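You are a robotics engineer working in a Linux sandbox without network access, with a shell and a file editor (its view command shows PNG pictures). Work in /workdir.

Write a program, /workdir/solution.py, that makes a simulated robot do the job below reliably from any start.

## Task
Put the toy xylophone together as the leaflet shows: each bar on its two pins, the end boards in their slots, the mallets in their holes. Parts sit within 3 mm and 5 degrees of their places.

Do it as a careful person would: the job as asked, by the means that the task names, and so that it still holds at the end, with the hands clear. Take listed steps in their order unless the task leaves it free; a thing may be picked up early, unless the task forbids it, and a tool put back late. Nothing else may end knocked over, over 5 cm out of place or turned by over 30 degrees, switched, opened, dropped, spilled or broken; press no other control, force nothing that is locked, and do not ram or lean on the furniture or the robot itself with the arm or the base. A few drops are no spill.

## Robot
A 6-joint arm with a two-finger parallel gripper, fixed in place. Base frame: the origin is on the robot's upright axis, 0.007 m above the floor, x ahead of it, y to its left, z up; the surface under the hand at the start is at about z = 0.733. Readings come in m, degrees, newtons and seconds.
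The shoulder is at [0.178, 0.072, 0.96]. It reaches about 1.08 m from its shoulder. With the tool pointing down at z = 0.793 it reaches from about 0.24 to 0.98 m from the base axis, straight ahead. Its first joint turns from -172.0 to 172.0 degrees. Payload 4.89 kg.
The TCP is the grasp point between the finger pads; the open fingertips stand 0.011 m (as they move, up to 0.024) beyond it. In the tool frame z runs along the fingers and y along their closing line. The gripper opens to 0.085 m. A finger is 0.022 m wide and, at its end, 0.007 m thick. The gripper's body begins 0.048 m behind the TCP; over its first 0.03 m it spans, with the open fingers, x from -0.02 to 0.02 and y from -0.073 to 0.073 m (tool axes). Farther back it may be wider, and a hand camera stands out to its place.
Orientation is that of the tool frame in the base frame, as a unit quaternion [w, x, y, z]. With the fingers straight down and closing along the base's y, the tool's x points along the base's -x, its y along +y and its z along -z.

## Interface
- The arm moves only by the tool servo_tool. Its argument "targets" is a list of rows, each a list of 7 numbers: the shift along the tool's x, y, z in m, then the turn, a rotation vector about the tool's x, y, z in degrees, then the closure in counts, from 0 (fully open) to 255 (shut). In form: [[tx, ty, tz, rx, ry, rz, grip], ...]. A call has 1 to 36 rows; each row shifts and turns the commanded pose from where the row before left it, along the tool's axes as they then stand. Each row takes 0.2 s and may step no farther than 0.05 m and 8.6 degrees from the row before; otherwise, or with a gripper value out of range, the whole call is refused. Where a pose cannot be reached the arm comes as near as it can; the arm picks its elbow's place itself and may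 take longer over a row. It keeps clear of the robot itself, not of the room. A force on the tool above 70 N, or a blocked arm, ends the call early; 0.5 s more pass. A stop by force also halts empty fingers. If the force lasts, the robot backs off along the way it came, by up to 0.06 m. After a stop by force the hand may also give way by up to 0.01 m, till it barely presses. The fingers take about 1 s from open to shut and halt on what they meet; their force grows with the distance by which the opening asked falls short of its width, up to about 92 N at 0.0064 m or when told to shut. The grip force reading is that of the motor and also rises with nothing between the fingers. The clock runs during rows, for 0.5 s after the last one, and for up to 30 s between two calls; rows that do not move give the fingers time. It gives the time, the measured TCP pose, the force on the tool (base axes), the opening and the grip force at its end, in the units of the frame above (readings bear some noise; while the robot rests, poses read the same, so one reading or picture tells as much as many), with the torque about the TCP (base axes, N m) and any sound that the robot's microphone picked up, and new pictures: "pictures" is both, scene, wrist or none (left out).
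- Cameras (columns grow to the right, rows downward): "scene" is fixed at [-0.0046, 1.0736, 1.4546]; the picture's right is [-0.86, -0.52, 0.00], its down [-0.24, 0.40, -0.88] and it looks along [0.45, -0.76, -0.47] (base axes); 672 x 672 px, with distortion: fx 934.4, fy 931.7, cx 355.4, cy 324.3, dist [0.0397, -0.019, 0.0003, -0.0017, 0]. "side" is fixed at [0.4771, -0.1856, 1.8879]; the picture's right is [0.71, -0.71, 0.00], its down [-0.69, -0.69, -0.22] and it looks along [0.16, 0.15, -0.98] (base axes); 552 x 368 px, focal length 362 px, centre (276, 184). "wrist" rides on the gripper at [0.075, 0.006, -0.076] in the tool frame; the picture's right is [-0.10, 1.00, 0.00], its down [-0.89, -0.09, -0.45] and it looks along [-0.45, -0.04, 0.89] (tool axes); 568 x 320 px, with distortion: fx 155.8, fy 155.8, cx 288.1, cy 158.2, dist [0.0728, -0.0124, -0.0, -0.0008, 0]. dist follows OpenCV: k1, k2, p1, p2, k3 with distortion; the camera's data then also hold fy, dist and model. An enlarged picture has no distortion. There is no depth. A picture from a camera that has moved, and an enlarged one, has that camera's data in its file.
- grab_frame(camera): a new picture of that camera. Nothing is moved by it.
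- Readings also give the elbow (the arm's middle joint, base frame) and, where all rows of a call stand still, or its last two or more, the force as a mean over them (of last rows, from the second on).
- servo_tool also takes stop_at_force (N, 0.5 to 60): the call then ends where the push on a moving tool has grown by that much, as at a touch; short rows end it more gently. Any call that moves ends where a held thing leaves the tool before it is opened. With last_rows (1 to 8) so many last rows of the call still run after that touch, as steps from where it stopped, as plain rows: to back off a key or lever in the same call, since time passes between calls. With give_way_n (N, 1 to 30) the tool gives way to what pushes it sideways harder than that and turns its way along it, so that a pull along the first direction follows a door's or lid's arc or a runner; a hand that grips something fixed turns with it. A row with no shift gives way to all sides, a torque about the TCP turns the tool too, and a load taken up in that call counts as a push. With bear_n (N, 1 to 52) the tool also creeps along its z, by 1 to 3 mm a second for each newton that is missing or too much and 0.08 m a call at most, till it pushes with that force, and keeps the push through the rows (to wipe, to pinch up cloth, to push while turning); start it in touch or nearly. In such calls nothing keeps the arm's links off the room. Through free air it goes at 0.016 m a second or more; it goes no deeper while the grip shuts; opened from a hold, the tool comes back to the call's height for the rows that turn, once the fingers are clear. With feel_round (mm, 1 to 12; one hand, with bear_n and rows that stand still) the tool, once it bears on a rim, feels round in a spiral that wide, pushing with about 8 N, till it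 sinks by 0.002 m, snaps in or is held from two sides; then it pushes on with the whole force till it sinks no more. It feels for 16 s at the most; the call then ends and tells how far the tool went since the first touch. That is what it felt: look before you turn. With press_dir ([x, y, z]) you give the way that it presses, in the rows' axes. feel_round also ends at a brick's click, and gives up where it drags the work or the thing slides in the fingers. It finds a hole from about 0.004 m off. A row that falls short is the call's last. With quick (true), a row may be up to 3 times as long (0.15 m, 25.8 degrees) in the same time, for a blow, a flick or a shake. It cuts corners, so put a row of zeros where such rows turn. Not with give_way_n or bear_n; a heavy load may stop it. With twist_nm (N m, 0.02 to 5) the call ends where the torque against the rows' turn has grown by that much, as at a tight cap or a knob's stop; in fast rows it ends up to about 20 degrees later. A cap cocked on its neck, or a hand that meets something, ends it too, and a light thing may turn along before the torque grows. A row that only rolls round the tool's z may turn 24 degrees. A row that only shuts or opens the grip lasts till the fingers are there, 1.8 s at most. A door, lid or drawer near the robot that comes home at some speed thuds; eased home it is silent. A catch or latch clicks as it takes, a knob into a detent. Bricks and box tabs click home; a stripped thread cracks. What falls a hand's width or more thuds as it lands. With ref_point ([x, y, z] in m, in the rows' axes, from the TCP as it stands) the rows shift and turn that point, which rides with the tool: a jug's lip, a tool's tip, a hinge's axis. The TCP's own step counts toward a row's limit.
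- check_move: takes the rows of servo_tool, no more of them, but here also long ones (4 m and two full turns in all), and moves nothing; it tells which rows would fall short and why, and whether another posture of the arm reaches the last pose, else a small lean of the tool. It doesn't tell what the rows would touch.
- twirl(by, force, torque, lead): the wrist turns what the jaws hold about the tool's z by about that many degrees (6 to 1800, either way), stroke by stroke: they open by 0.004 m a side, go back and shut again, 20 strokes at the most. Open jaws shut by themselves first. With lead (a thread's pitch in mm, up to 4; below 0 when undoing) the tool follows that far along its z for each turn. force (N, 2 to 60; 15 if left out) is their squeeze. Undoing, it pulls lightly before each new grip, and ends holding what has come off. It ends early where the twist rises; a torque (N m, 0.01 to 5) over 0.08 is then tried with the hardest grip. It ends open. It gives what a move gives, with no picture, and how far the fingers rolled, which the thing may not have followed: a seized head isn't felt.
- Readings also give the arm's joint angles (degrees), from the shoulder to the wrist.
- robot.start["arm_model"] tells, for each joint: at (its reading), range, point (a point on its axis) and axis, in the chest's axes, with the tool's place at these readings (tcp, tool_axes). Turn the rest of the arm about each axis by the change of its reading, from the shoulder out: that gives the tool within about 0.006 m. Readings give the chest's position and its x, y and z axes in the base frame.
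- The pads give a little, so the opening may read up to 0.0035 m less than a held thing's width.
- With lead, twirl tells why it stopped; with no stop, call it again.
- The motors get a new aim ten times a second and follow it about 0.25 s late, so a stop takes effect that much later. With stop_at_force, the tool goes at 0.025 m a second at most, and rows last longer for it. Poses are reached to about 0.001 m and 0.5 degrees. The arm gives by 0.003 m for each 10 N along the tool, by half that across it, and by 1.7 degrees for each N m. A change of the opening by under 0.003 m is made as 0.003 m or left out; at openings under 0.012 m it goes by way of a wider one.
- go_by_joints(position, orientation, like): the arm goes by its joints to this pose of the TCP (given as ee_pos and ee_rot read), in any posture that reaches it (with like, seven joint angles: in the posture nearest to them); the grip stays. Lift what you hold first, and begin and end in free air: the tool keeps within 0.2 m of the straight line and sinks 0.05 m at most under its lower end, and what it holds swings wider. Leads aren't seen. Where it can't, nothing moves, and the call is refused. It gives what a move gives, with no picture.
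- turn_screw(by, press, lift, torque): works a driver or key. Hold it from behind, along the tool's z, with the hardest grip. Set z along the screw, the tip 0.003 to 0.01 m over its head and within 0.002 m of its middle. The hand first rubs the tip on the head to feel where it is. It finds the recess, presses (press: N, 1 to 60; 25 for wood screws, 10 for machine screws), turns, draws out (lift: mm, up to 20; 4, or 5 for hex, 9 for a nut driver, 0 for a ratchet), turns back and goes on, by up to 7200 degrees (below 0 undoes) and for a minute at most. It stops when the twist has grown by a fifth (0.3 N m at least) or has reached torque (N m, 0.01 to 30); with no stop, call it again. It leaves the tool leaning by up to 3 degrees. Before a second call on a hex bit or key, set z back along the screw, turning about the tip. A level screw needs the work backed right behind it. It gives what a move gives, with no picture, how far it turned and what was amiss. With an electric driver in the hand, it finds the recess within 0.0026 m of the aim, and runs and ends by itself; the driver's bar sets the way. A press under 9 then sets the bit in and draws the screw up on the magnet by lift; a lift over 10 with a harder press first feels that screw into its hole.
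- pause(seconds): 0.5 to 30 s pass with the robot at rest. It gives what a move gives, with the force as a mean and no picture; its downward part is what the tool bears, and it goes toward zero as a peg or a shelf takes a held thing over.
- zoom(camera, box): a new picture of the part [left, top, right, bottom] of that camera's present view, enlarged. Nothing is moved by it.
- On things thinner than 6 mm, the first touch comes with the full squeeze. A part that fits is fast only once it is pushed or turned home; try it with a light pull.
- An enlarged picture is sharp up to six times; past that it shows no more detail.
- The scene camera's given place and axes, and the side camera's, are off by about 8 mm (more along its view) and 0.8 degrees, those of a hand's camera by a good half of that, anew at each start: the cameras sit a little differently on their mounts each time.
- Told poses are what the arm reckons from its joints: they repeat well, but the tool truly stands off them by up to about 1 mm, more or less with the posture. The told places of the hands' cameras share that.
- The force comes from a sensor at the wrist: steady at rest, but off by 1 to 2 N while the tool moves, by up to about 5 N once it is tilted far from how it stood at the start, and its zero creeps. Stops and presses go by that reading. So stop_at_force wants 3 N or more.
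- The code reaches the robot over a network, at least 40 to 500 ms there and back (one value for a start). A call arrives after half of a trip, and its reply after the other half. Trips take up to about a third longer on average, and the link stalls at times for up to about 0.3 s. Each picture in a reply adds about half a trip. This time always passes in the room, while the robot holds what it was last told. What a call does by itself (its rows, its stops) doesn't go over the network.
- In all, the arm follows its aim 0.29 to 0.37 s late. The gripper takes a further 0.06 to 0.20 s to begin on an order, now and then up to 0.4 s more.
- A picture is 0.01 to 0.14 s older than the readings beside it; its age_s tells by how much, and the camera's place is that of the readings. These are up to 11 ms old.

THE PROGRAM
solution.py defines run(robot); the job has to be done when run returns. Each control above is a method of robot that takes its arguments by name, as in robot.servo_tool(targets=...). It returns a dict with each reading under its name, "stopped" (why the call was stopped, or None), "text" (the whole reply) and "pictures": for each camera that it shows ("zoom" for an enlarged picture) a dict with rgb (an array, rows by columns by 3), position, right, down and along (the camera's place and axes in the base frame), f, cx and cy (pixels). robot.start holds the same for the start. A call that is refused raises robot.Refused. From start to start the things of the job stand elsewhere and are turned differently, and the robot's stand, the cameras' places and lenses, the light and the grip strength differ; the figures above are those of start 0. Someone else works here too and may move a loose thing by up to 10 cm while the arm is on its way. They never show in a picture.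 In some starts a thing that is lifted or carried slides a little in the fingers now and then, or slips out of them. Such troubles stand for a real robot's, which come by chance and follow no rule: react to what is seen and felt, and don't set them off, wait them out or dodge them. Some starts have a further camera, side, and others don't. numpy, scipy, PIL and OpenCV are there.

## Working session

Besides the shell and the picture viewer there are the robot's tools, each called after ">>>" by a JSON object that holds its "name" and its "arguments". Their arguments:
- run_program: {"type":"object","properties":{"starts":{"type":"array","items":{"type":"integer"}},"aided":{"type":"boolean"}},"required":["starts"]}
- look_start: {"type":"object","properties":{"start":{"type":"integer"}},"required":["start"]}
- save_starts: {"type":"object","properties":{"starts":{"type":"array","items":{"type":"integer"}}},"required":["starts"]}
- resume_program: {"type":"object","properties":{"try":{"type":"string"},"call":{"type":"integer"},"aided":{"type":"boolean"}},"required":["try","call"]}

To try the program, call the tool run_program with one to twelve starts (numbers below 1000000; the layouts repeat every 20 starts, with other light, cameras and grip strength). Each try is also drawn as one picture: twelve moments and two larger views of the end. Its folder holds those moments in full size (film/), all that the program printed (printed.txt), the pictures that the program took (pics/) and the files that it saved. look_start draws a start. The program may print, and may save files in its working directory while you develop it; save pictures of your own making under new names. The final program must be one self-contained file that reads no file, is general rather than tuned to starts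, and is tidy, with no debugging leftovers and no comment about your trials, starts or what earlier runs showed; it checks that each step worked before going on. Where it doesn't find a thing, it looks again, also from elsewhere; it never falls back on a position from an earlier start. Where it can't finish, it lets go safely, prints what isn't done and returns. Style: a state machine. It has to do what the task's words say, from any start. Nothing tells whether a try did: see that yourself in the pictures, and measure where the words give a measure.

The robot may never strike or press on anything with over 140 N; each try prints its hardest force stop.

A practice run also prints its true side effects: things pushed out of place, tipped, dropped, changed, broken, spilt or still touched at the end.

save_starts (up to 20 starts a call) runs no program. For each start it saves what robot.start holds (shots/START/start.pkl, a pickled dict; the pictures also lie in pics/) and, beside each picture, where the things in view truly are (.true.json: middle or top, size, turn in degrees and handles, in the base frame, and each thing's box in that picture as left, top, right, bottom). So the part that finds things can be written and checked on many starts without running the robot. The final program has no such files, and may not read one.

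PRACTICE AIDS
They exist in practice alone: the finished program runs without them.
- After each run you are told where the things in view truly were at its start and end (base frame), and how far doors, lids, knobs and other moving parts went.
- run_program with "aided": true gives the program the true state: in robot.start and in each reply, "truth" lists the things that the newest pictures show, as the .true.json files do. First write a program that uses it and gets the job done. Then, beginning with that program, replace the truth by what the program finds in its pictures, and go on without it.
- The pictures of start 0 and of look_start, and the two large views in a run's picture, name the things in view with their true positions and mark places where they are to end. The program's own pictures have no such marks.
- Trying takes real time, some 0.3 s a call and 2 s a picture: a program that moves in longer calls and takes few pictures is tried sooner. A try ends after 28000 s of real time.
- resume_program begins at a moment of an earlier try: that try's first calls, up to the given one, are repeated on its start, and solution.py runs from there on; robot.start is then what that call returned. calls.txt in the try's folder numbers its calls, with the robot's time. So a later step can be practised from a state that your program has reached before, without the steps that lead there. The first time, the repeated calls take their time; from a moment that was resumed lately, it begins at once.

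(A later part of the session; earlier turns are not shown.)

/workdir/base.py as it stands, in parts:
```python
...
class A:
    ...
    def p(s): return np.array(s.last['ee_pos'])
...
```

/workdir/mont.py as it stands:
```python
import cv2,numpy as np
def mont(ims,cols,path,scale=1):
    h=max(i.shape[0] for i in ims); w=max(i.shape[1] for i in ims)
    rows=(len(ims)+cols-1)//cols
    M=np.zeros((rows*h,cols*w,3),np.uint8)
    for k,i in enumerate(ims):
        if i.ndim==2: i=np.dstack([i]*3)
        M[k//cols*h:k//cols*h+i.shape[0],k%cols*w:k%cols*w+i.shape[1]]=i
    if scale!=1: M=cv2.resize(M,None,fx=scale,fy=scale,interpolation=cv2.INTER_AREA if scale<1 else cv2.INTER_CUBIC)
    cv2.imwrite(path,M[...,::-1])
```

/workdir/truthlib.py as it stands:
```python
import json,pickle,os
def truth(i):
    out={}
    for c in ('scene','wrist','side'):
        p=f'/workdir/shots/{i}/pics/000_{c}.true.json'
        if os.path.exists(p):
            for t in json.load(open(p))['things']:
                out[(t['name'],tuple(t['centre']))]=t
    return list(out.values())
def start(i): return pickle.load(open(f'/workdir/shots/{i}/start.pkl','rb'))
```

View /workdir/v/a.png

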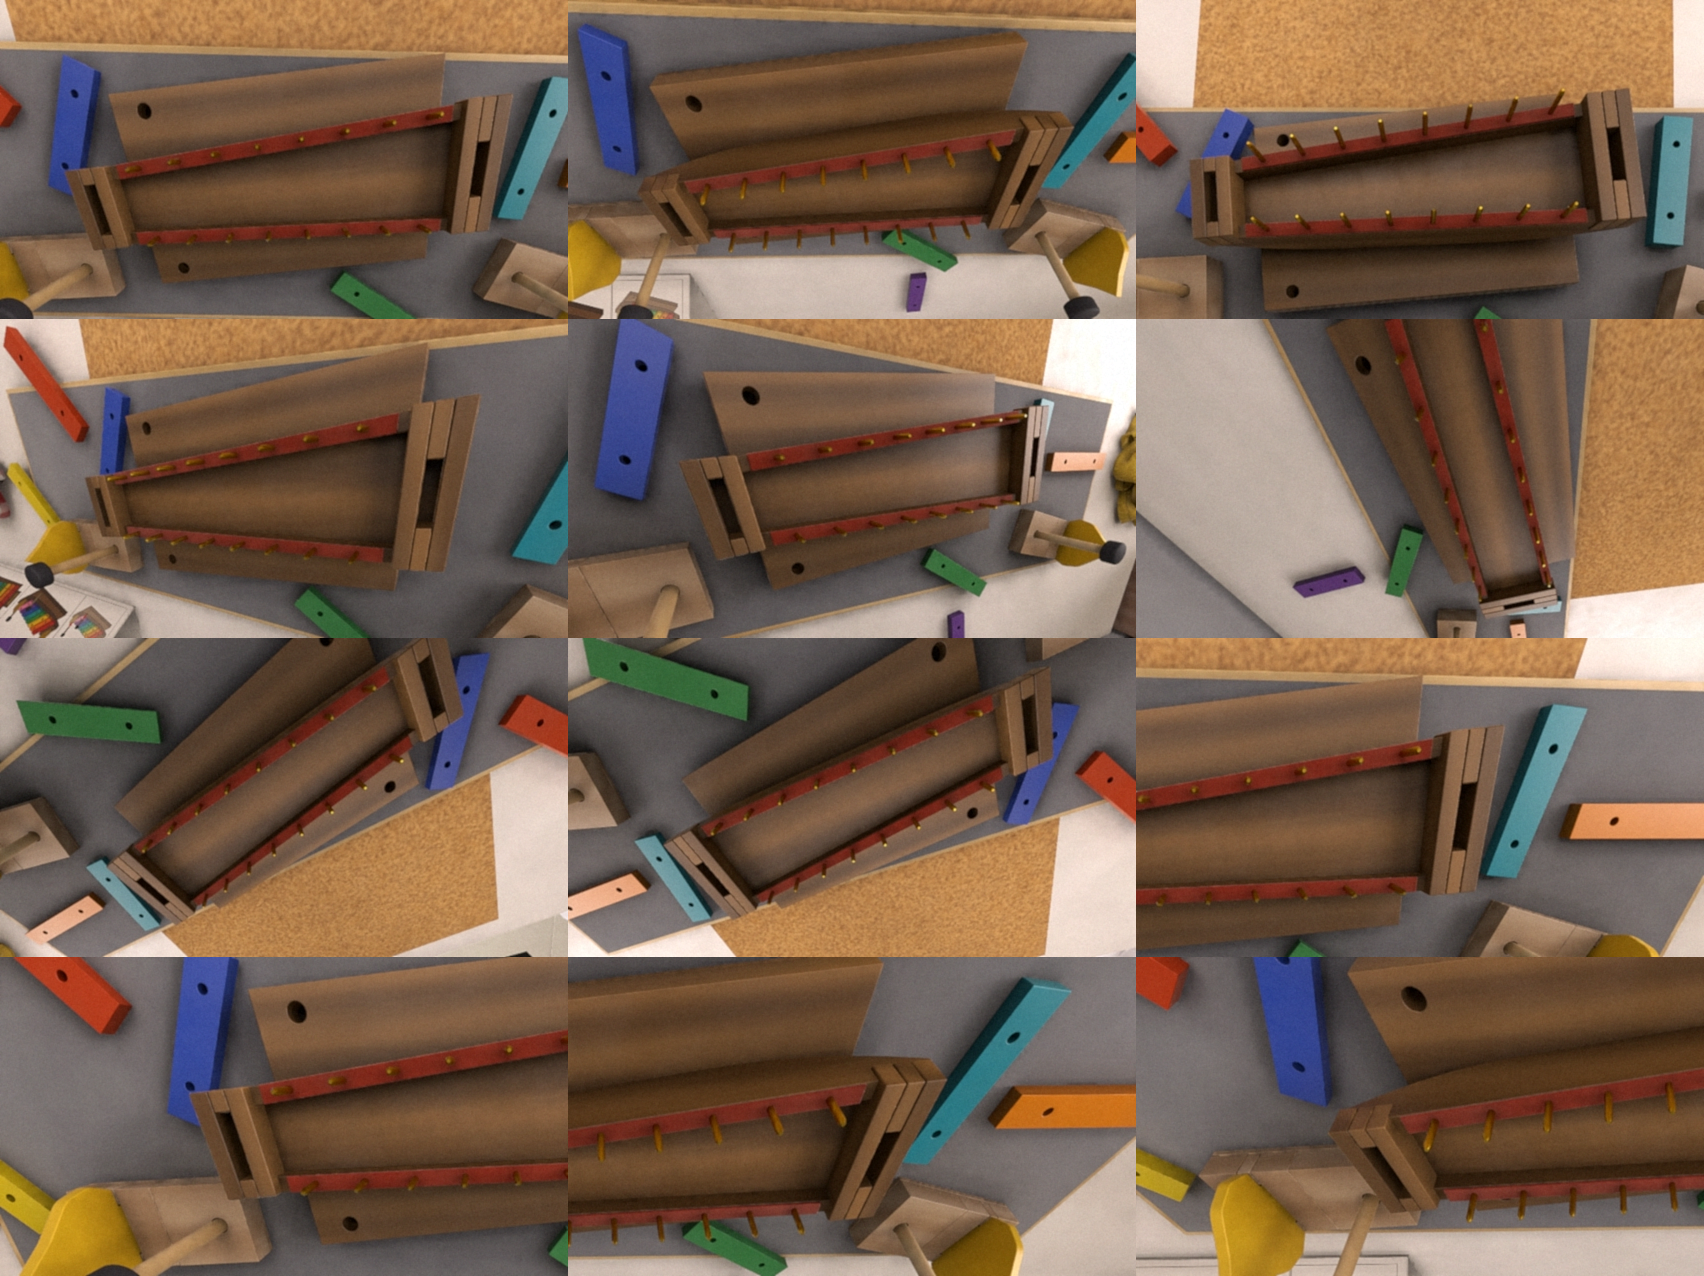

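View /workdir/v/b.png

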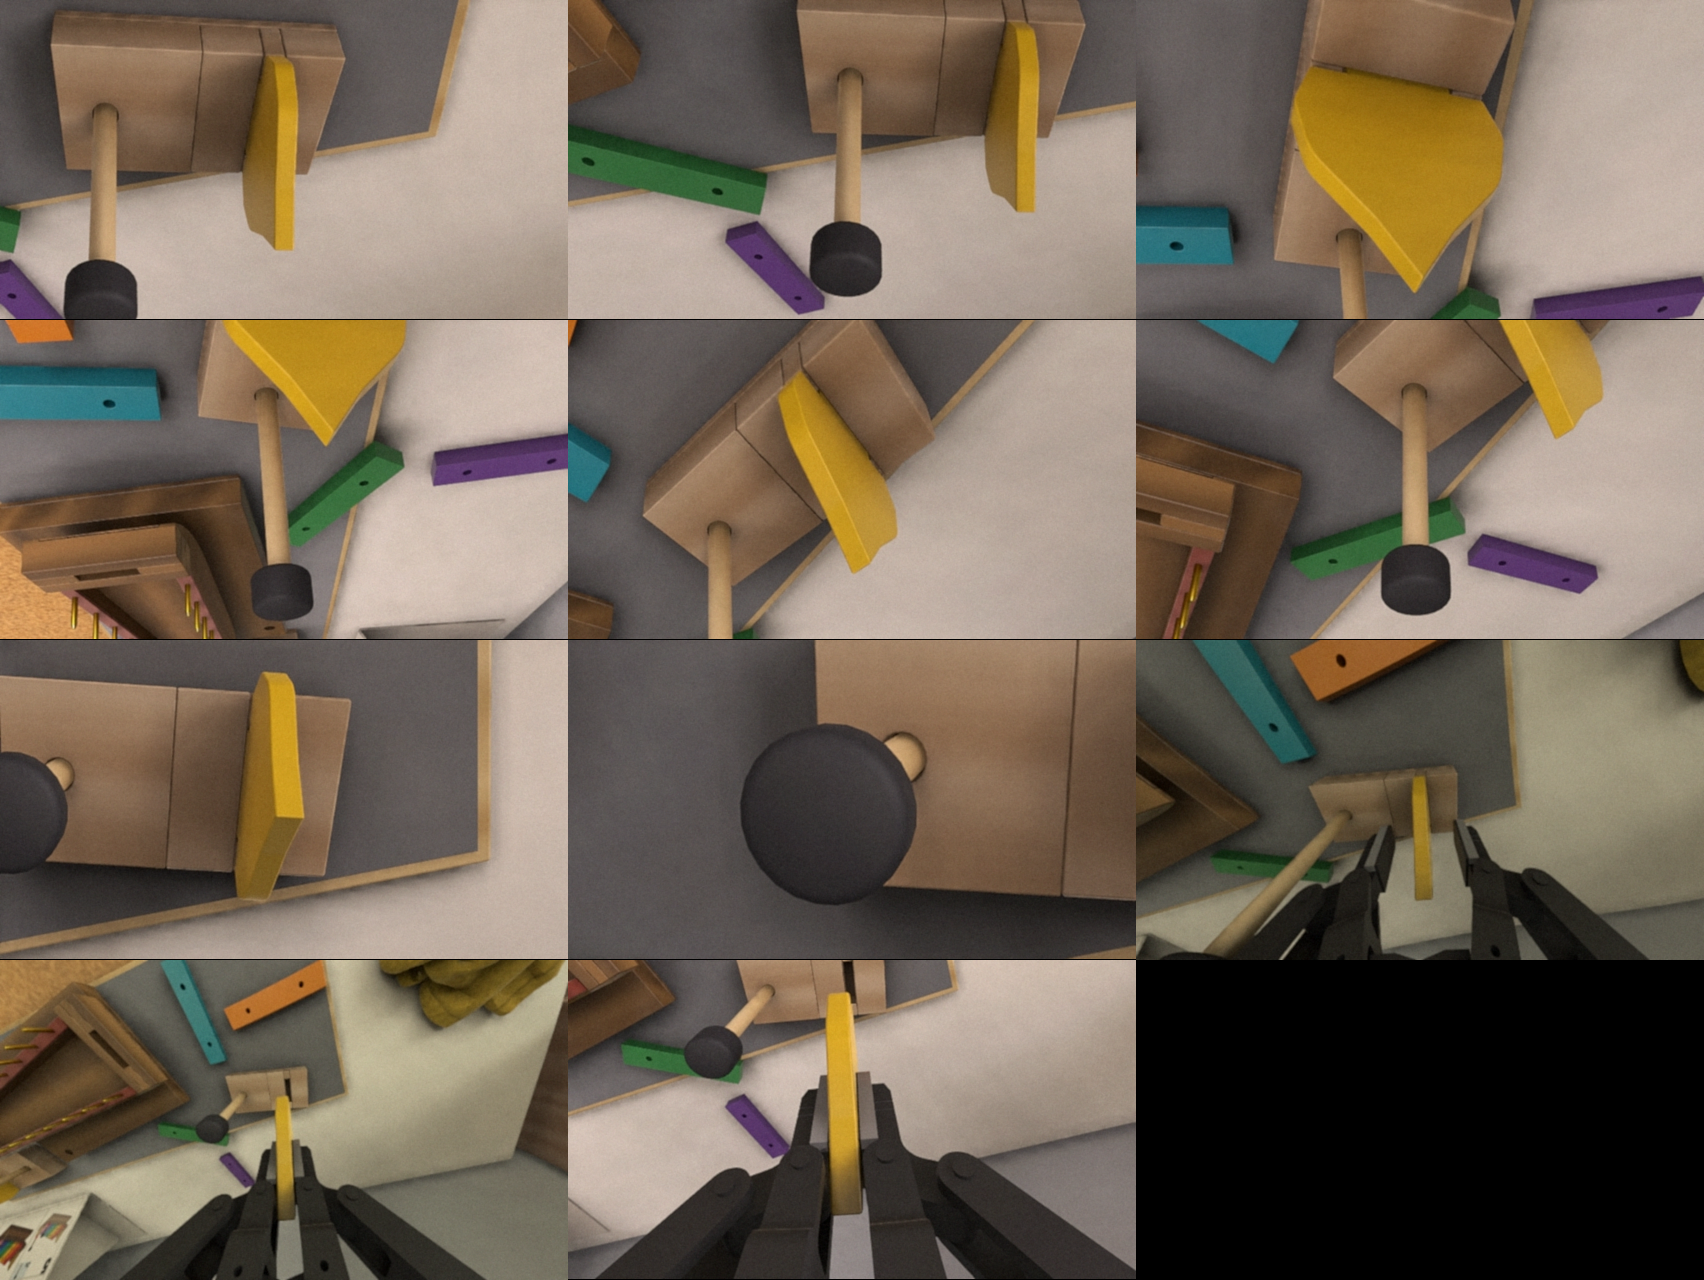

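View /workdir/v/c.png

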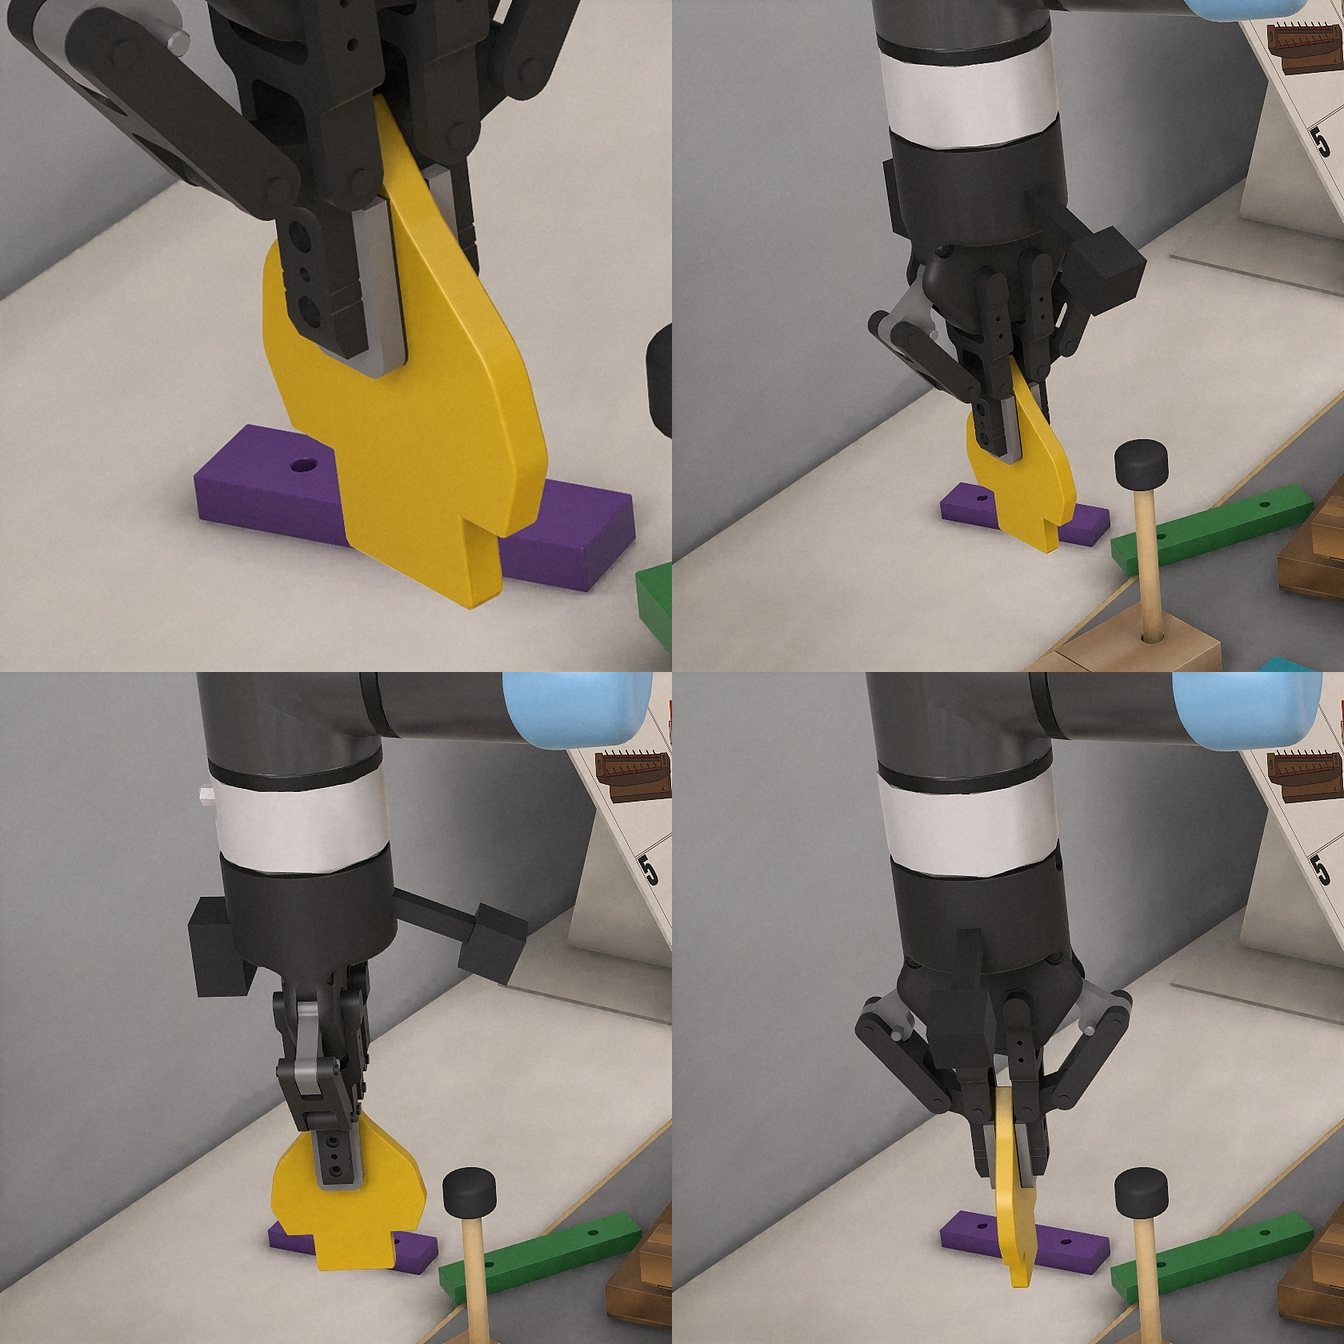

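```bash
cd /workdir; cat > ortho.py <<'E'
import pickle,numpy as np,cv2
from mont import mont
from scipy.spatial.transform import Rotation as Rot
def proj(p,P):
    R=np.column_stack([p['right'],p['down'],p['along']]); q=(P-p['position'])@R
    return q[...,:2]/q[...,2:]*p['f']+[p['cx'],p['cy']]
def ortho(p,o,ex,ey,xr,yr,res,grid=0.01):
    xs=np.arange(*xr,res); ys=np.arange(*yr,res)[::-1]
    P=o+xs[None,:,None]*ex+ys[:,None,None]*ey
    uv=proj(p,P).astype(np.float32)
    im=cv2.remap(p['rgb'],uv[...,0],uv[...,1],cv2.INTER_CUBIC)
    im=(255*(im/255.)**0.7).astype(np.uint8)
    for gx in np.arange(np.ceil(xr[0]/grid),xr[1]/grid):
        for gy in np.arange(np.ceil(yr[0]/grid),yr[1]/grid):
            c=int(round((gx*grid-xs[0])/res)); r=int(round((ys[0]-gy*grid)/res))
            cv2.circle(im,(c,r),2 if gx%5==0 and gy%5==0 else 1,(0,255,255) if gx and gy else (255,255,255),-1)
    return im
if __name__=='__main__':
    L=pickle.load(open('runs/003_start0/log.pkl','rb'))
    s=1.042
    R=Rot.from_euler('z',-78,degrees=True).as_matrix()*s
    o=np.array([0.596,0.096,0.744])
    mont([ortho(L[i]['pic'],o+[0,0,z*s],R[:,0],R[:,1],(-.18,.18),(-.09,.09),0.0004) for z in (0.02,0.063,0.073) for i in (0,8)],2,'v/a.png')
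E
python3 ortho.py; python3 -c "
from truthlib import *
import numpy as np
rows=[]
for i in range(20):
    T={t['name']:t for t in truth(i)}
    b=T['xylophone body']
    rows.append(b['size']+[T[c+' xylophone bar']['size'][1] for c in 'red orange yellow green teal blue purple pink'.split()]+T['red xylophone bar']['size'][::2]+T['gold end board']['size']+T['toy mallet']['size'][1:]+[T['toy mallet']['foot_top_z'][0]-b['foot_top_z'][0]])
rows=np.array(rows); s=rows[:,0]/0.318
print(np.round(s,3)); print(np.round((rows/s[:,None]).mean(0)*1e3,2)); print(np.round((rows/s[:,None]).std(0)*1e3,2))
print([t for t in truth(12) if 'leaf' in t['name']])
"
```

```text
[1.041 1.031 1.003 0.991 1.063 0.921 1.06  0.95  0.959 1.075 1.016 0.965
 0.943 1.057 0.95  0.928 0.95  0.947 1.075 1.053]
[318.   161.03  86.6  135.8  129.79 123.94 117.83 111.72 105.56  99.66
  93.65  24.17  12.     8.16  71.53  98.66  26.23 132.74   4.96]
[0.   0.35 0.24 0.24 0.36 0.27 0.33 0.26 0.28 0.3  0.3  0.27 0.32 0.35
 0.29 0.3  0.23 0.24 0.43]
[{'name': 'xylophone leaflet', 'centre': [0.869, -0.444, 0.866], 'size': [0.42, 0.193, 0.265], 'yaw': -94.0, 'tilt': 0, 'foot_top_z': [0.734, 0.999], 'box': [320, 0, 508, 115]}]
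```

View /workdir/v/a.png

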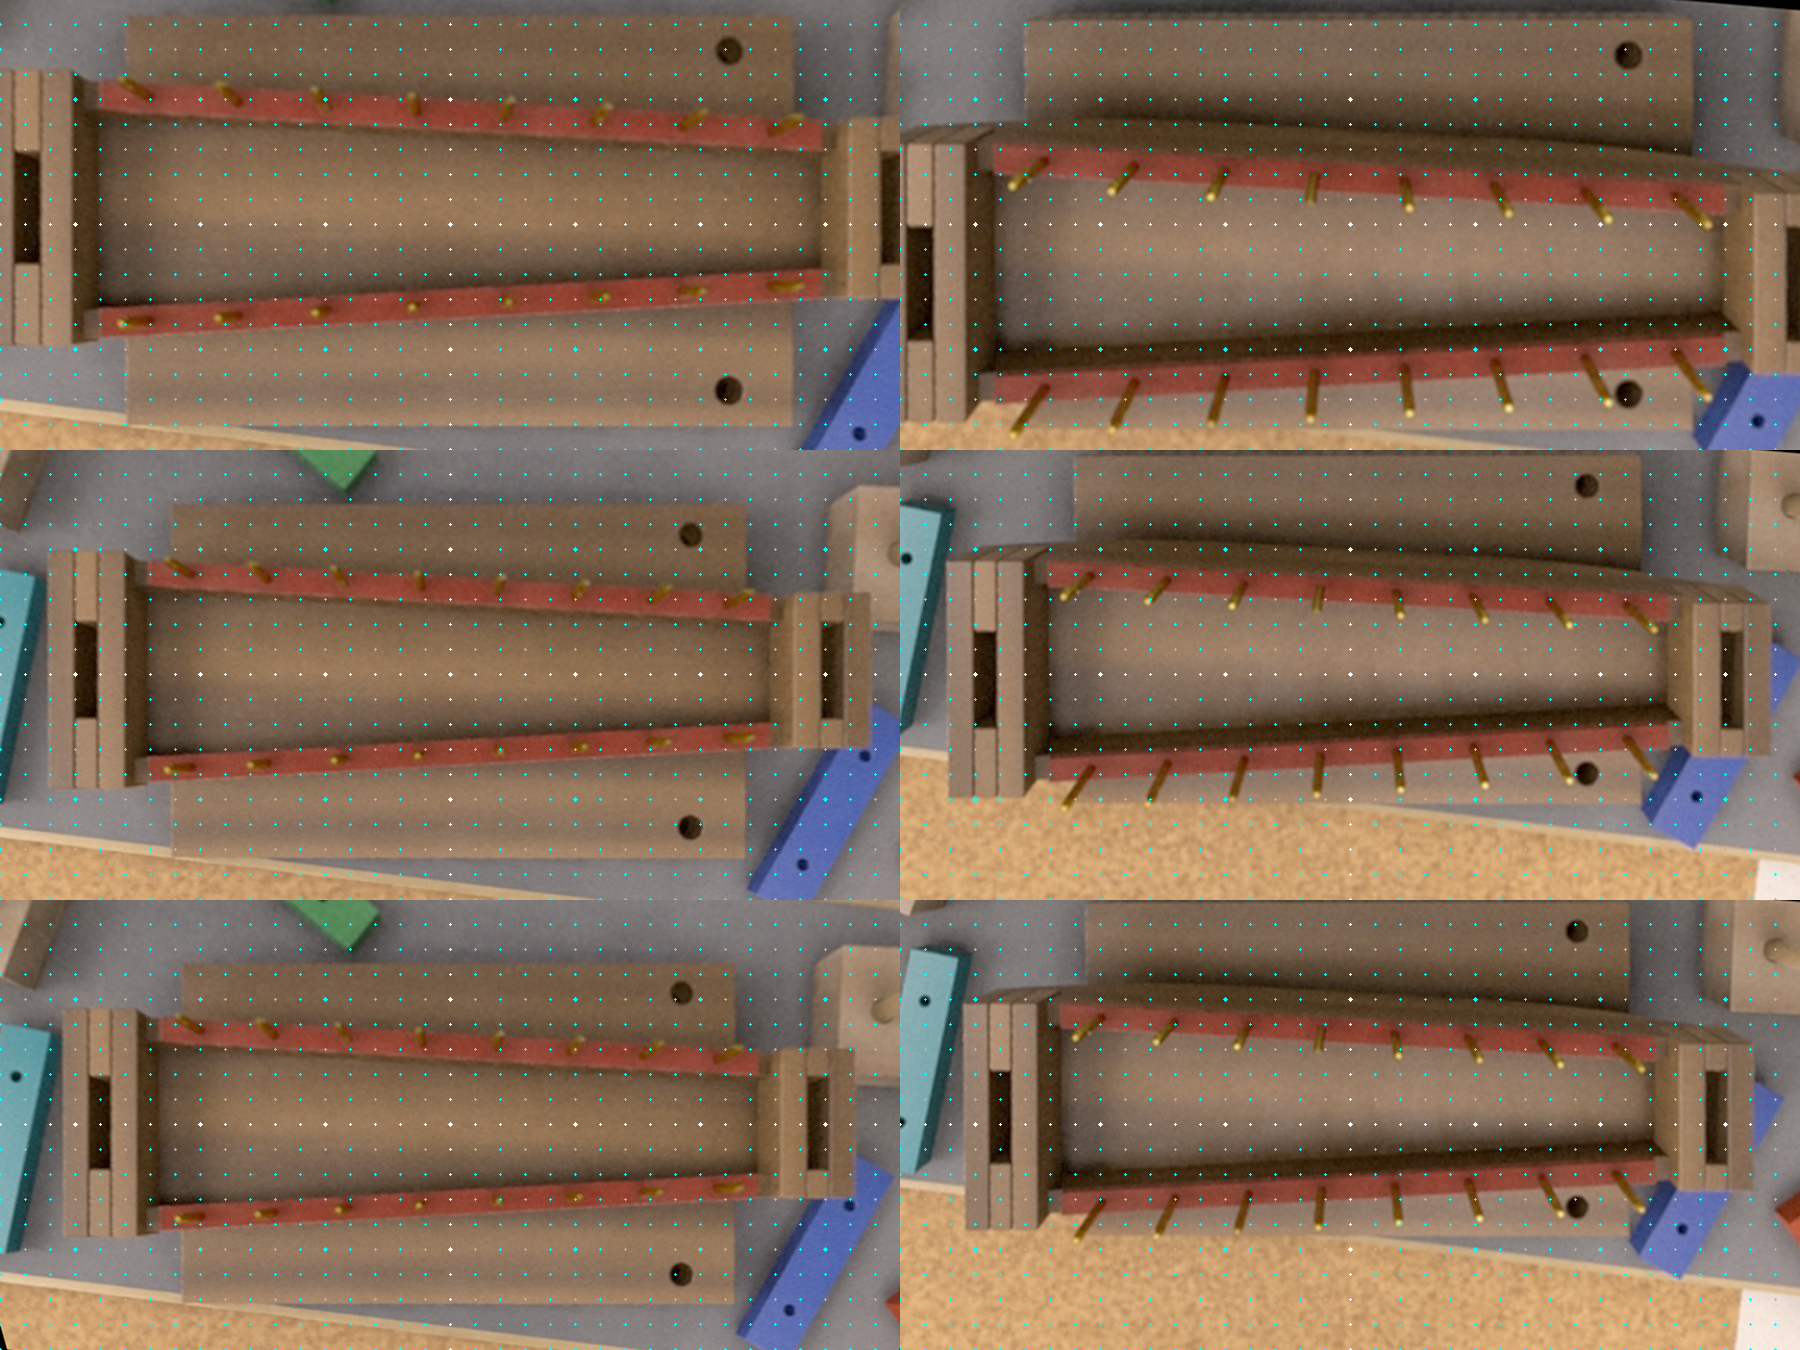

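```bash
cd /workdir; cat > measure.py <<'E'
import pickle,numpy as np,cv2,sys
from mont import mont
from scipy.spatial.transform import Rotation as Rot
def feat(rgb):
    lab=cv2.cvtColor(rgb.astype(np.float32)/255,cv2.COLOR_RGB2Lab)
    return cv2.GaussianBlur(lab,(0,0),0.6)
def peaks(img,uv,n,r,pol):
    t=n[:,::-1]*[1,-1]
    d=np.arange(-r-2,r+3)
    g=uv[:,None,None]+d[None,:,None,None]*n[:,None,None]+np.arange(-2,3)[None,None,:,None]*t[:,None,None]*0.8
    g=g.astype(np.float32).reshape(len(uv),-1,2)
    v=cv2.remap(img,g[...,0],g[...,1],cv2.INTER_LINEAR,borderMode=cv2.BORDER_REPLICATE).reshape(len(uv),len(d),5,3).mean(2)
    gr=(v[:,2:]-v[:,:-2])/2
    m=np.linalg.norm(gr,axis=2)
    m=m*np.where(gr[...,0]*pol[:,None]<0,0,1)
    a,b,c=m[:,:-2],m[:,1:-1],m[:,2:]
    pk=(b>=a)&(b>c)&(b>0.8)
    off=d[2:-2]+np.where(pk,0.5*(a-c)/np.minimum(a-2*b+c,-1e-6),0)
    return off,np.where(pk,b,0)
def seg(a,b,n):
    a,b=np.array(a,float),np.array(b,float); k=(np.arange(n)+.7)/(n+.4)
    return np.hstack([a+k[:,None]*(b-a),np.tile((b-a)/np.linalg.norm(b-a),(n,1)),np.zeros((n,1))])
def rect(cx,cy,z,hx,hy,nx,ny,pol=0):
    c=[(cx-hx,cy-hy,z),(cx+hx,cy-hy,z),(cx+hx,cy+hy,z),(cx-hx,cy+hy,z)]
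    e=np.vstack([seg(c[i],c[(i+1)%4],(nx,ny)[i%2]) for i in range(4)]); e[:,6]=pol; return e
def circ(cx,cy,z,r,n,pol=0):
    a=np.arange(n)*2*np.pi/n
    return np.column_stack([cx+r*np.cos(a),cy+r*np.sin(a),z+0*a,-np.sin(a),np.cos(a),0*a,pol+0*a])
def hidden(P,C,boxes):
    h=np.zeros(len(P),bool); D=C-P
    for lo,hi in boxes:
        t0=(np.array(lo)-P)/D;t1=(np.array(hi)-P)/D
        h|=np.maximum(np.minimum(t0,t1).max(1),0)<np.maximum(t0,t1).min(1)
    return h
def body(g,C):
    E=[rect(0,0,g['zb'],g['bx'],g['by'],30,16)]
    for sy in(-1,1):
        E.append(circ(g['hx'],sy*g['hy'],g['zb'],g['hr'],24,1))
        yl=lambda x:sy*(g['py']-g['pk']*x/105)
        for e in(-1,1): E.append(seg((-120,yl(-120)+e*g['fw'],g['zf']),(120,yl(120)+e*g['fw'],g['zf']),40))
        for e in(-1,1): E.append(seg((e*g['fl'],yl(e*120)-3,g['zf']),(e*g['fl'],yl(e*120)+3,g['zf']),3))
        for i in range(8):
            x=(i-3.5)*g['pp']; p=np.array([x,yl(x),0]); d=C-p; n=np.array([-d[1],d[0],0]); n/=np.linalg.norm(n)
            for e in(-1,1): E.append(seg(p+e*n*g['pr']+[0,0,g['zf']+1],p+e*n*g['pr']+[0,0,81],4))
        E.append(rect(sy*g['sx'],0,g['ze'],g['sw'],g['sl'],4,12,1))
        E.append(rect(sy*(g['ex']+158)/2,0,g['ze'],(158-g['ex'])/2,g['e1'] if sy<0 else g['e2'],6,14))
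    E=np.vstack(E)
    boxes=[((-157,-44,52),(-129,44,g['ze']-1)),((129,-29,52),(157,29,g['ze']-1)),((-128,-40,35),(-40,40,g['zf']-1)),((-40,-35,30),(50,35,g['zf']-1)),((50,-31,35),(128,31,g['zf']-1))]
    return E,~hidden(E[:,:3],C,boxes)
def cam(p,g):
    R=Rot.from_matrix(np.column_stack([p['right'],p['down'],p['along']])).as_matrix()
    return R@Rot.from_rotvec([g['rx'],g['ry'],g['rz']],degrees=True).as_matrix(),p['position']*1e3+R@[g['tx'],g['ty'],g['tz']]
def project(p,g,model,k):
    R,C=cam(p,g); Ro=Rot.from_euler('ZYX',[g['yaw'],g.get('pitch',0),g.get('roll',0)],degrees=True).as_matrix(); o=np.array([g['x'],g['y'],g['z']])
    C=C+[g.get(f'v{k}{a}',0) for a in 'xyz']
    E,vis=model(g,Ro.T@(C-o)/g['s'])
    def pr(P):
        q=(P@Ro.T*g['s']+o-C)@R
        return q[:,:2]/q[:,2:]*p['f']*(1+g.get('df',0)/100)+[p['cx']+g.get('du',0),p['cy']+g.get('dv',0)]
    uv=pr(E[:,:3]); t=pr(E[:,:3]+E[:,3:6]*.1)-uv; t/=np.linalg.norm(t,axis=1)[:,None]
    H,W=p['rgb'].shape[:2]
    vis&=(uv>3).all(1)&(uv<[W-4,H-4]).all(1)
    return uv,t[:,::-1]*[-1,1],vis,E[:,6]
def fit(pics,ks,g,model,free,sigmas):
    g0=dict(g); names=list(free)
    for p in pics:
        if 'lab' not in p: p['lab']=feat(p['rgb'])
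    for sg in sigmas:
        A=np.diag([1/free[n]**2 for n in names]); b=np.array([(g0[n]-g[n])/free[n]**2 for n in names]); rs=[]
        for p,k in zip(pics,ks):
            uv,n,vis,pol=project(p,g,model,k)
            if vis.sum()<3: continue
            off,m=peaks(p['lab'],uv[vis],n[vis],int(2.5*sg+1),pol[vis])
            w=m*np.exp(-off**2/2/sg**2); j=w.argmax(1); i=np.arange(len(j)); r=off[i,j]; w=np.minimum(m[i,j]/3,1)/(1+(r/(sg*.5))**2)
            J=np.zeros((len(r),len(names)))
            for a,nm in enumerate(names):
                if nm[0]=='v' and nm[1:-1]!=str(k): continue
                h=1e-3; J[:,a]=((project(p,{**g,nm:g[nm]+h},model,k)[0]-uv)*n).sum(1)[vis]/h
            A+=J.T@(J*w[:,None]); b+=J.T@(w*r); rs.append(np.median(abs(r[w>0])))
        d=np.linalg.solve(A,b)
        for nm,x in zip(names,d): g[nm]+=x
    sd=np.sqrt(np.diag(np.linalg.inv(A)))
    print(np.round(rs,2)); print(' '.join(f'{n}={g[n]:.{4 if n=="s" else 2}f}' for n,e in zip(names,sd)))
def draw(p,g,model,k,z=2):
    im=cv2.resize(p['rgb'],None,fx=z,fy=z,interpolation=cv2.INTER_CUBIC); uv,n,vis,pol=project(p,g,model,k)
    for u in uv[vis]: cv2.circle(im,tuple(np.round((u+.5)*z-.5).astype(int)),1,(0,255,255),-1)
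    return im
if __name__=='__main__':
    L=pickle.load(open('runs/003_start0/log.pkl','rb'))
    g=dict(x=596,y=93,z=744,yaw=-78,s=1.047,rx=0,ry=0,rz=0,tx=0,ty=0,tz=0,zb=23,bx=130,by=80,hx=106,hy=66.5,hr=5.2,py=31.5,pk=5.8,fw=4.5,zf=64,fl=122,pp=30,pr=2,sx=143,ze=73,sw=4.8,sl=18.8,ex=128,e1=45,e2=30,df=0,du=0,dv=0,pitch=0,roll=0)
    pics=[l['pic'] for l in L[:32]]; ks=[i//4 for i in range(32)]
    base=dict(x=10,y=10,z=10,yaw=5,s=.05,rx=1,ry=1,rz=1,tx=5,ty=5,tz=5)
    fit(pics[::4],ks[::4],g,body,base,[6,6,5,5,4,4,3,3,2,2])
    geo={k:2 for k in 'zb bx by hx hy hr py pk fw fl pp pr sx ze sw sl ex e1 e2'.split()}
    fit(pics,ks,g,body,{**base,**geo},[3,2,2,1.5,1.5,1,1])
    vs={f'v{k}{a}':.5 for k in range(8) for a in 'xyz'}; g.update({k:0 for k in vs})
    fit(pics,ks,g,body,{**base,**geo,'df':1,'du':1,'dv':1,'pitch':1,'roll':1},[1.5,1,1,1])
    fit(pics,ks,g,body,{**base,**geo,'df':1,'du':1,'dv':1,'pitch':1,'roll':1,**vs},[1.5,1,1,1])
    pickle.dump(g,open('g0.pkl','wb'))
    mont([draw(pics[i],g,body,ks[i]) for i in (1,3,9,11)],2,'v/a.png',0.8)
E
time python3 measure.py
```

```text
[0.65 0.97 0.8  0.85 0.82 0.84 0.65 0.64]
x=596.67 y=97.35 z=739.02 yaw=-77.79 s=1.0927 rx=0.30 ry=0.38 rz=-0.10 tx=2.81 ty=4.25 tz=-8.39
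[0.2  0.38 0.27 0.28 0.33 0.37 0.29 0.24 0.18 0.24 0.42 0.31 0.56 0.62
 0.69 0.89 0.45 0.71 0.71 0.74 0.18 0.37 0.21 0.29 0.28 0.22 0.2  0.21
 0.29 0.31 0.23 0.2 ]
x=596.71 y=97.49 z=738.92 yaw=-78.06 s=1.1281 rx=0.23 ry=0.17 rz=0.09 tx=3.41 ty=7.52 tz=-17.83 zb=24.17 bx=130.19 by=80.02 hx=105.19 hy=66.06 hr=5.44 py=31.89 pk=5.89 fw=4.90 fl=122.15 pp=30.05 pr=1.83 sx=143.30 ze=70.07 sw=4.52 sl=18.71 ex=128.44 e1=45.68 e2=29.62
[0.22 0.39 0.26 0.3  0.28 0.32 0.31 0.31 0.2  0.24 0.43 0.45 0.43 0.52
 0.65 0.9  0.53 0.58 0.64 0.76 0.15 0.25 0.19 0.23 0.18 0.19 0.16 0.19
 0.19 0.18 0.17 0.15]
x=596.70 y=97.63 z=738.25 yaw=-78.05 s=1.1428 rx=0.23 ry=0.22 rz=0.11 tx=2.80 ty=8.57 tz=-21.20 zb=24.39 bx=130.08 by=80.00 hx=105.21 hy=66.08 hr=5.44 py=31.89 pk=5.89 fw=4.90 fl=122.10 pp=30.04 pr=1.84 sx=143.28 ze=69.98 sw=4.54 sl=18.71 ex=128.41 e1=45.61 e2=29.78 df=-0.16 du=-0.36 dv=-0.53 pitch=0.19 roll=-0.02
[0.14 0.18 0.17 0.14 0.25 0.29 0.28 0.25 0.19 0.17 0.19 0.15 0.2  0.2
 0.21 0.21 0.17 0.24 0.19 0.23 0.18 0.29 0.18 0.18 0.17 0.16 0.14 0.14
 0.18 0.17 0.14 0.14]
x=596.59 y=97.49 z=737.84 yaw=-78.07 s=1.1408 rx=0.20 ry=0.25 rz=0.16 tx=2.40 ty=8.21 tz=-21.05 zb=24.61 bx=130.09 by=79.98 hx=105.16 hy=66.08 hr=5.42 py=31.91 pk=5.85 fw=4.92 fl=122.19 pp=30.05 pr=1.87 sx=143.25 ze=70.30 sw=4.55 sl=18.74 ex=128.32 e1=45.59 e2=29.83 df=0.02 du=-0.52 dv=-0.38 pitch=0.17 roll=-0.06 v0x=-0.22 v0y=0.09 v0z=0.02 v1x=0.04 v1y=0.04 v1z=-0.27 v2x=0.55 v2y=-0.09 v2z=0.21 v3x=0.43 v3y=0.03 v3z=0.78 v4x=-0.50 v4y=0.21 v4z=-0.51 v5x=-0.17 v5y=0.01 v5z=-0.41 v6x=-0.05 v6y=-0.11 v6z=0.20 v7x=-0.08 v7y=-0.17 v7z=-0.02
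real	0m29.284s
user	0m36.688s
sys	0m0.144s
```

View /workdir/v/a.png

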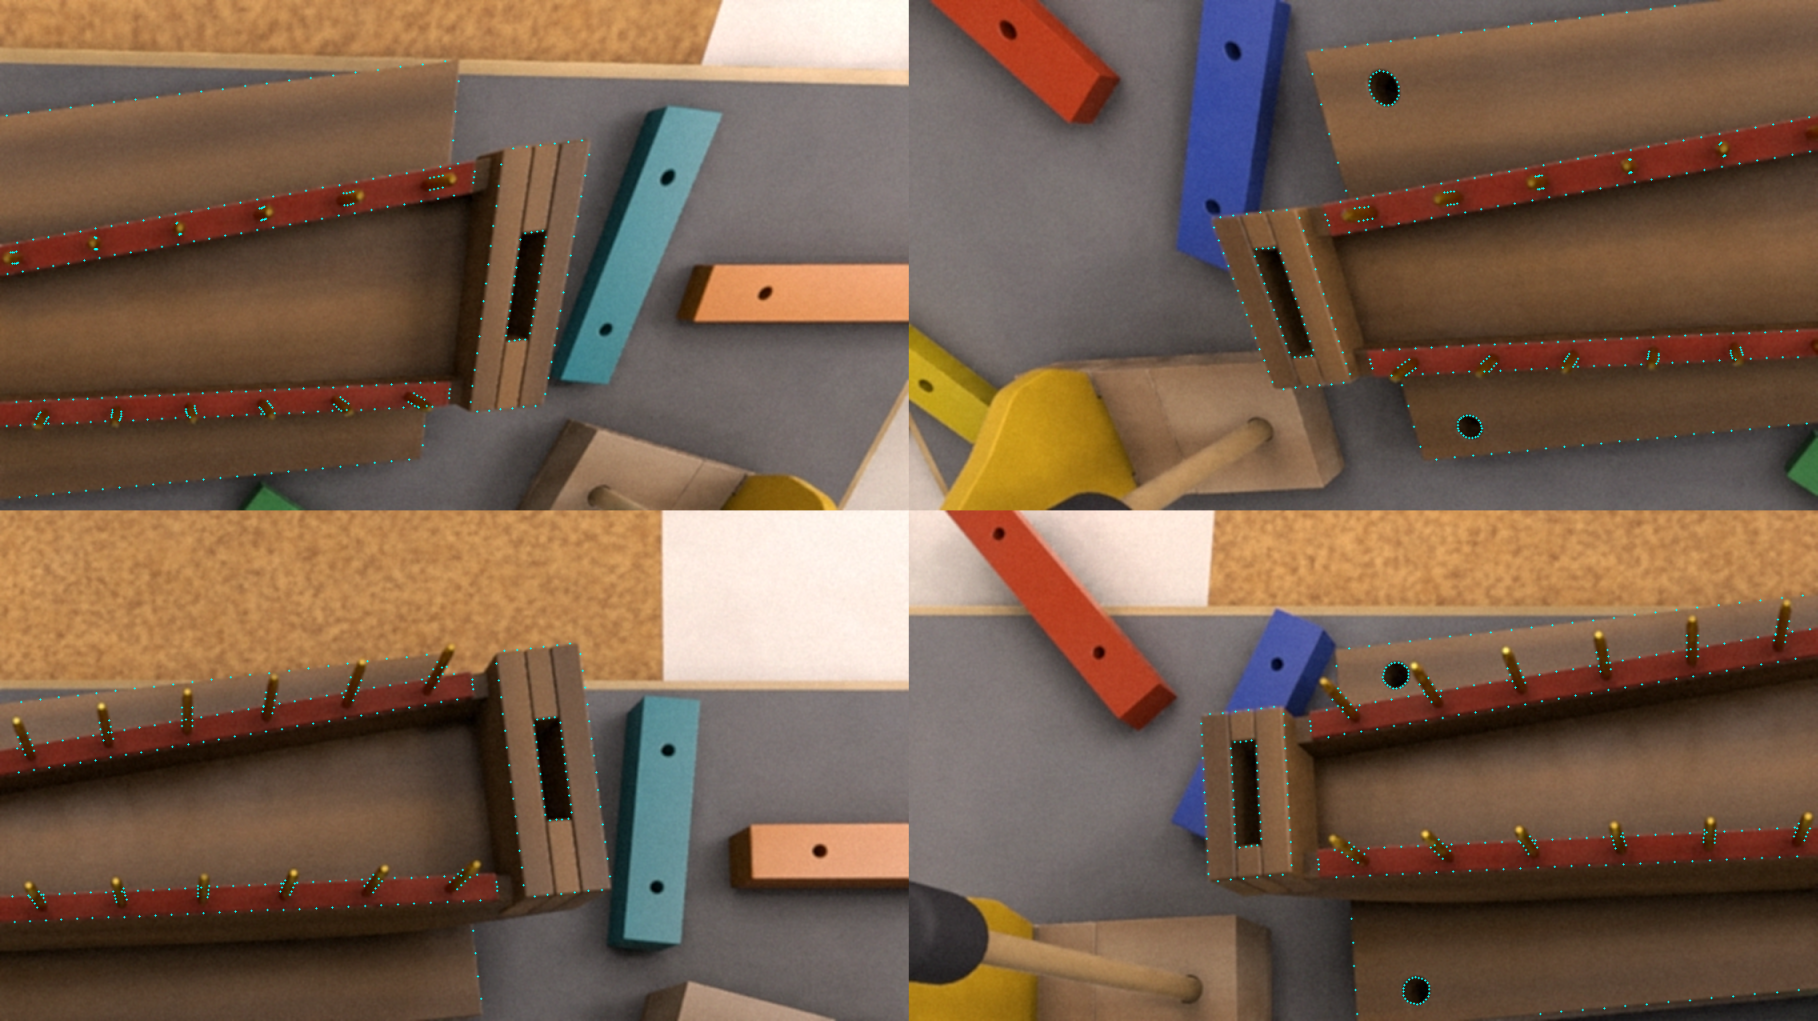

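```bash
cd /workdir; cat > measure2.py <<'E'
from measure import *
from ortho import ortho
L=pickle.load(open('runs/003_start0/log.pkl','rb'))
g=pickle.load(open('g0.pkl','rb'))
pics=[l['pic'] for l in L[:32]]; ks=[i//4 for i in range(32)]
s=1.046; k=s/g['s']
R=np.column_stack([pics[0]['right'],pics[0]['down'],pics[0]['along']]); tgt=R.T@(np.array([596,96,789])-pics[0]['position']*1e3)
t=tgt+(np.array([g['tx'],g['ty'],g['tz']])-tgt)*k
g.update(tx=t[0],ty=t[1],tz=t[2],s=s,z=789+(g['z']-789)*k,du=-.5,dv=-.5,df=0)
vs={f'v{k}{a}':.5 for k in range(8) for a in 'xyz'}
fit(pics[::2],ks[::2],g,body,{**dict(x=10,y=10,z=10,yaw=5,rx=1,ry=1,rz=1,tx=5,ty=5,tz=5),**vs},[3,2,1,1])
pickle.dump(g,open('g1.pkl','wb'))
cal={k:g[k] for k in 'rx ry rz tx ty tz du dv s'.split()}
def bar(g,C):
    E=np.vstack([rect(0,0,6,g['hw'],g['hl'],6,24),circ(0,g['hy'],6,g['hr'],20,1),circ(0,-g['hy'],6,g['hr'],20,1),rect(0,0,g['lo'],g['hw'],g['hl'],6,24)])
    return E,~hidden(E[:,:3],C,[((-11.5,-g['hl']+.5,-5),(11.5,g['hl']-.5,5.5))])
for c,yaw,Ln in (([546,323,750],90,111),([718,220,750],-27,117),([574,-98,750],72,105)):
    h={**g,**dict(x=c[0],y=c[1],z=c[2]-1,yaw=yaw,hw=12,hl=Ln/2,hy=.28*Ln,hr=3.2,lo=-6,pitch=0,roll=0)}
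    fit(pics,ks,h,bar,dict(x=5,y=5,z=5,yaw=3),[4,3,2,2])
    fit(pics,ks,h,bar,dict(x=5,y=5,z=5,yaw=3,hw=1,hl=1,hy=1,hr=1,lo=1,pitch=2,roll=2),[2,1,1,1])
def cyl(C,r,z0,z1,n):
    nn=np.array([-C[1],C[0],0]); nn/=np.linalg.norm(nn)
    return np.vstack([seg(e*nn*r+[0,0,z0],e*nn*r+[0,0,z1],n) for e in(-1,1)])
def mallet(g,C):
    top=circ(0,0,g['zt'],g['rt'],32); bot=circ(0,0,g['zh'],g['rt'],32)
    E=np.vstack([cyl(C,g['r'],24,108,20),cyl(C,g['R'],118,128,5),top[top[:,:2]@C[:2]<0],bot[bot[:,:2]@C[:2]>0]])
    return E,~hidden(E[:,:3],C,[((-9,-9,117),(9,9,129))])
p2=[l['pic'] for l in L[32:40]]; k2=[10+i//2 for i in range(8)]
h={**cal,**dict(x=659,y=347,z=748,yaw=0,r=4.7,R=13,zt=131.5,zh=115,rt=12.5,pitch=0,roll=0)}
fit(p2,k2,h,mallet,dict(x=5,y=5,z=5),[8,6,4,3,2,2])
fit(p2,k2,h,mallet,dict(x=5,y=5,z=5,r=1,R=1,zh=2,rt=1,pitch=2,roll=2),[4,3,2,2,1,1])
ims=[draw(p2[i],h,mallet,k2[i],1) for i in (1,3,7)]
def fixed(p):
    R,C=cam(p,g); return {**p,'right':R[:,0],'down':R[:,1],'along':R[:,2],'position':C/1e3,'cx':p['cx']-.5,'cy':p['cy']-.5}
Ro=Rot.from_euler('z',81,degrees=True).as_matrix()*s
ims.append(ortho(fixed(p2[2]),np.array([.671,.420,.749])+Ro[:,0]*.004,Ro[:,1],Ro[:,2],(-.05,.05),(-.005,.105),0.0002))
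ims.append(ortho(L[43]['pic'],np.array([.671,.420,.749+.12])+Ro[:,0]*.004,Ro[:,1],Ro[:,2],(-.06,.05),(-.015,.115),0.0002))
Ro=Rot.from_euler('z',g['yaw'],degrees=True).as_matrix()*s
o=np.array([g['x'],g['y'],g['z']])/1e3
ims.append(ortho(fixed(pics[7]),o-Ro[:,1]*.080,Ro[:,0],Ro[:,2],(.04,.15),(-.015,.095),0.0002))
mont(ims[3:]+ims[:3],3,'v/a.png')
E
python3 measure2.py
```

```text
[0.15 0.17 0.25 0.27 0.21 0.21 0.2  0.2  0.18 0.2  0.17 0.18 0.15 0.14
 0.15 0.13]
x=596.49 y=97.32 z=742.08 yaw=-78.07 rx=0.21 ry=0.25 rz=0.15 tx=2.44 ty=-1.52 tz=3.98 v0x=-0.11 v0y=0.03 v0z=0.03 v1x=0.06 v1y=0.01 v1z=-0.20 v2x=0.43 v2y=0.01 v2z=0.18 v3x=0.45 v3y=0.03 v3z=0.65 v4x=-0.51 v4y=0.13 v4z=-0.52 v5x=-0.27 v5y=-0.04 v5z=-0.31 v6x=-0.09 v6y=-0.07 v6z=0.19 v7x=0.04 v7y=-0.10 v7z=-0.02
[0.27 0.27 0.42 0.45 0.27 0.31 0.26 0.26 1.41 2.05 1.88 0.62 0.91 0.28
 0.34 0.59 0.27 0.28 0.35]
x=546.87 y=324.74 z=749.47 yaw=90.17
[0.11 0.11 0.09 0.14 0.18 0.12 0.09 0.15 1.14 0.96 1.04 0.4  0.66 0.18
 0.09 0.14 0.12 0.07 0.08]
x=546.94 y=324.77 z=749.45 yaw=90.16 hw=12.10 hl=55.48 hy=31.11 hr=2.61 lo=-5.51 pitch=-0.22 roll=-0.06
[0.89 0.6  0.89 0.31 0.32 0.41 0.43 0.23 0.28 0.36 0.22 0.22 0.31 0.3
 0.24 0.33 0.33 0.53 0.6  0.43 0.46]
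x=718.02 y=220.52 z=749.06 yaw=-27.36
[0.65 0.34 0.27 0.13 0.18 0.18 0.16 0.09 0.1  0.11 0.13 0.14 0.16 0.16
 0.19 0.12 0.17 0.14 0.26 0.2  0.14 0.16]
x=718.01 y=220.67 z=748.83 yaw=-27.36 hw=12.15 hl=58.79 hy=32.85 hr=2.52 lo=-4.75 pitch=0.13 roll=-0.10
[0.28 0.44 0.51 0.25 0.38 0.71 0.82 0.68 0.33 0.33 0.46 0.57 0.92 0.78
 0.43 0.71 0.54 0.56 0.75 0.55]
x=574.04 y=-96.55 z=748.85 yaw=72.35
[0.08 0.1  0.14 0.1  0.31 0.3  0.32 0.24 0.15 0.09 0.11 0.14 0.22 0.22
 0.19 0.08 0.08 0.19 0.12 0.12]
x=573.98 y=-96.50 z=748.79 yaw=72.33 hw=12.06 hl=52.62 hy=29.41 hr=2.64 lo=-5.38 pitch=0.19 roll=0.02
[0.92 0.95 1.66 1.19 0.93 1.06 1.18 1.15]
x=658.51 y=348.14 z=747.32
[0.25 0.26 0.18 0.6  0.14 0.51 0.67 0.69]
x=657.22 y=348.58 z=745.75 r=4.99 R=13.04 zh=117.14 rt=12.62 pitch=0.66 roll=0.24
```

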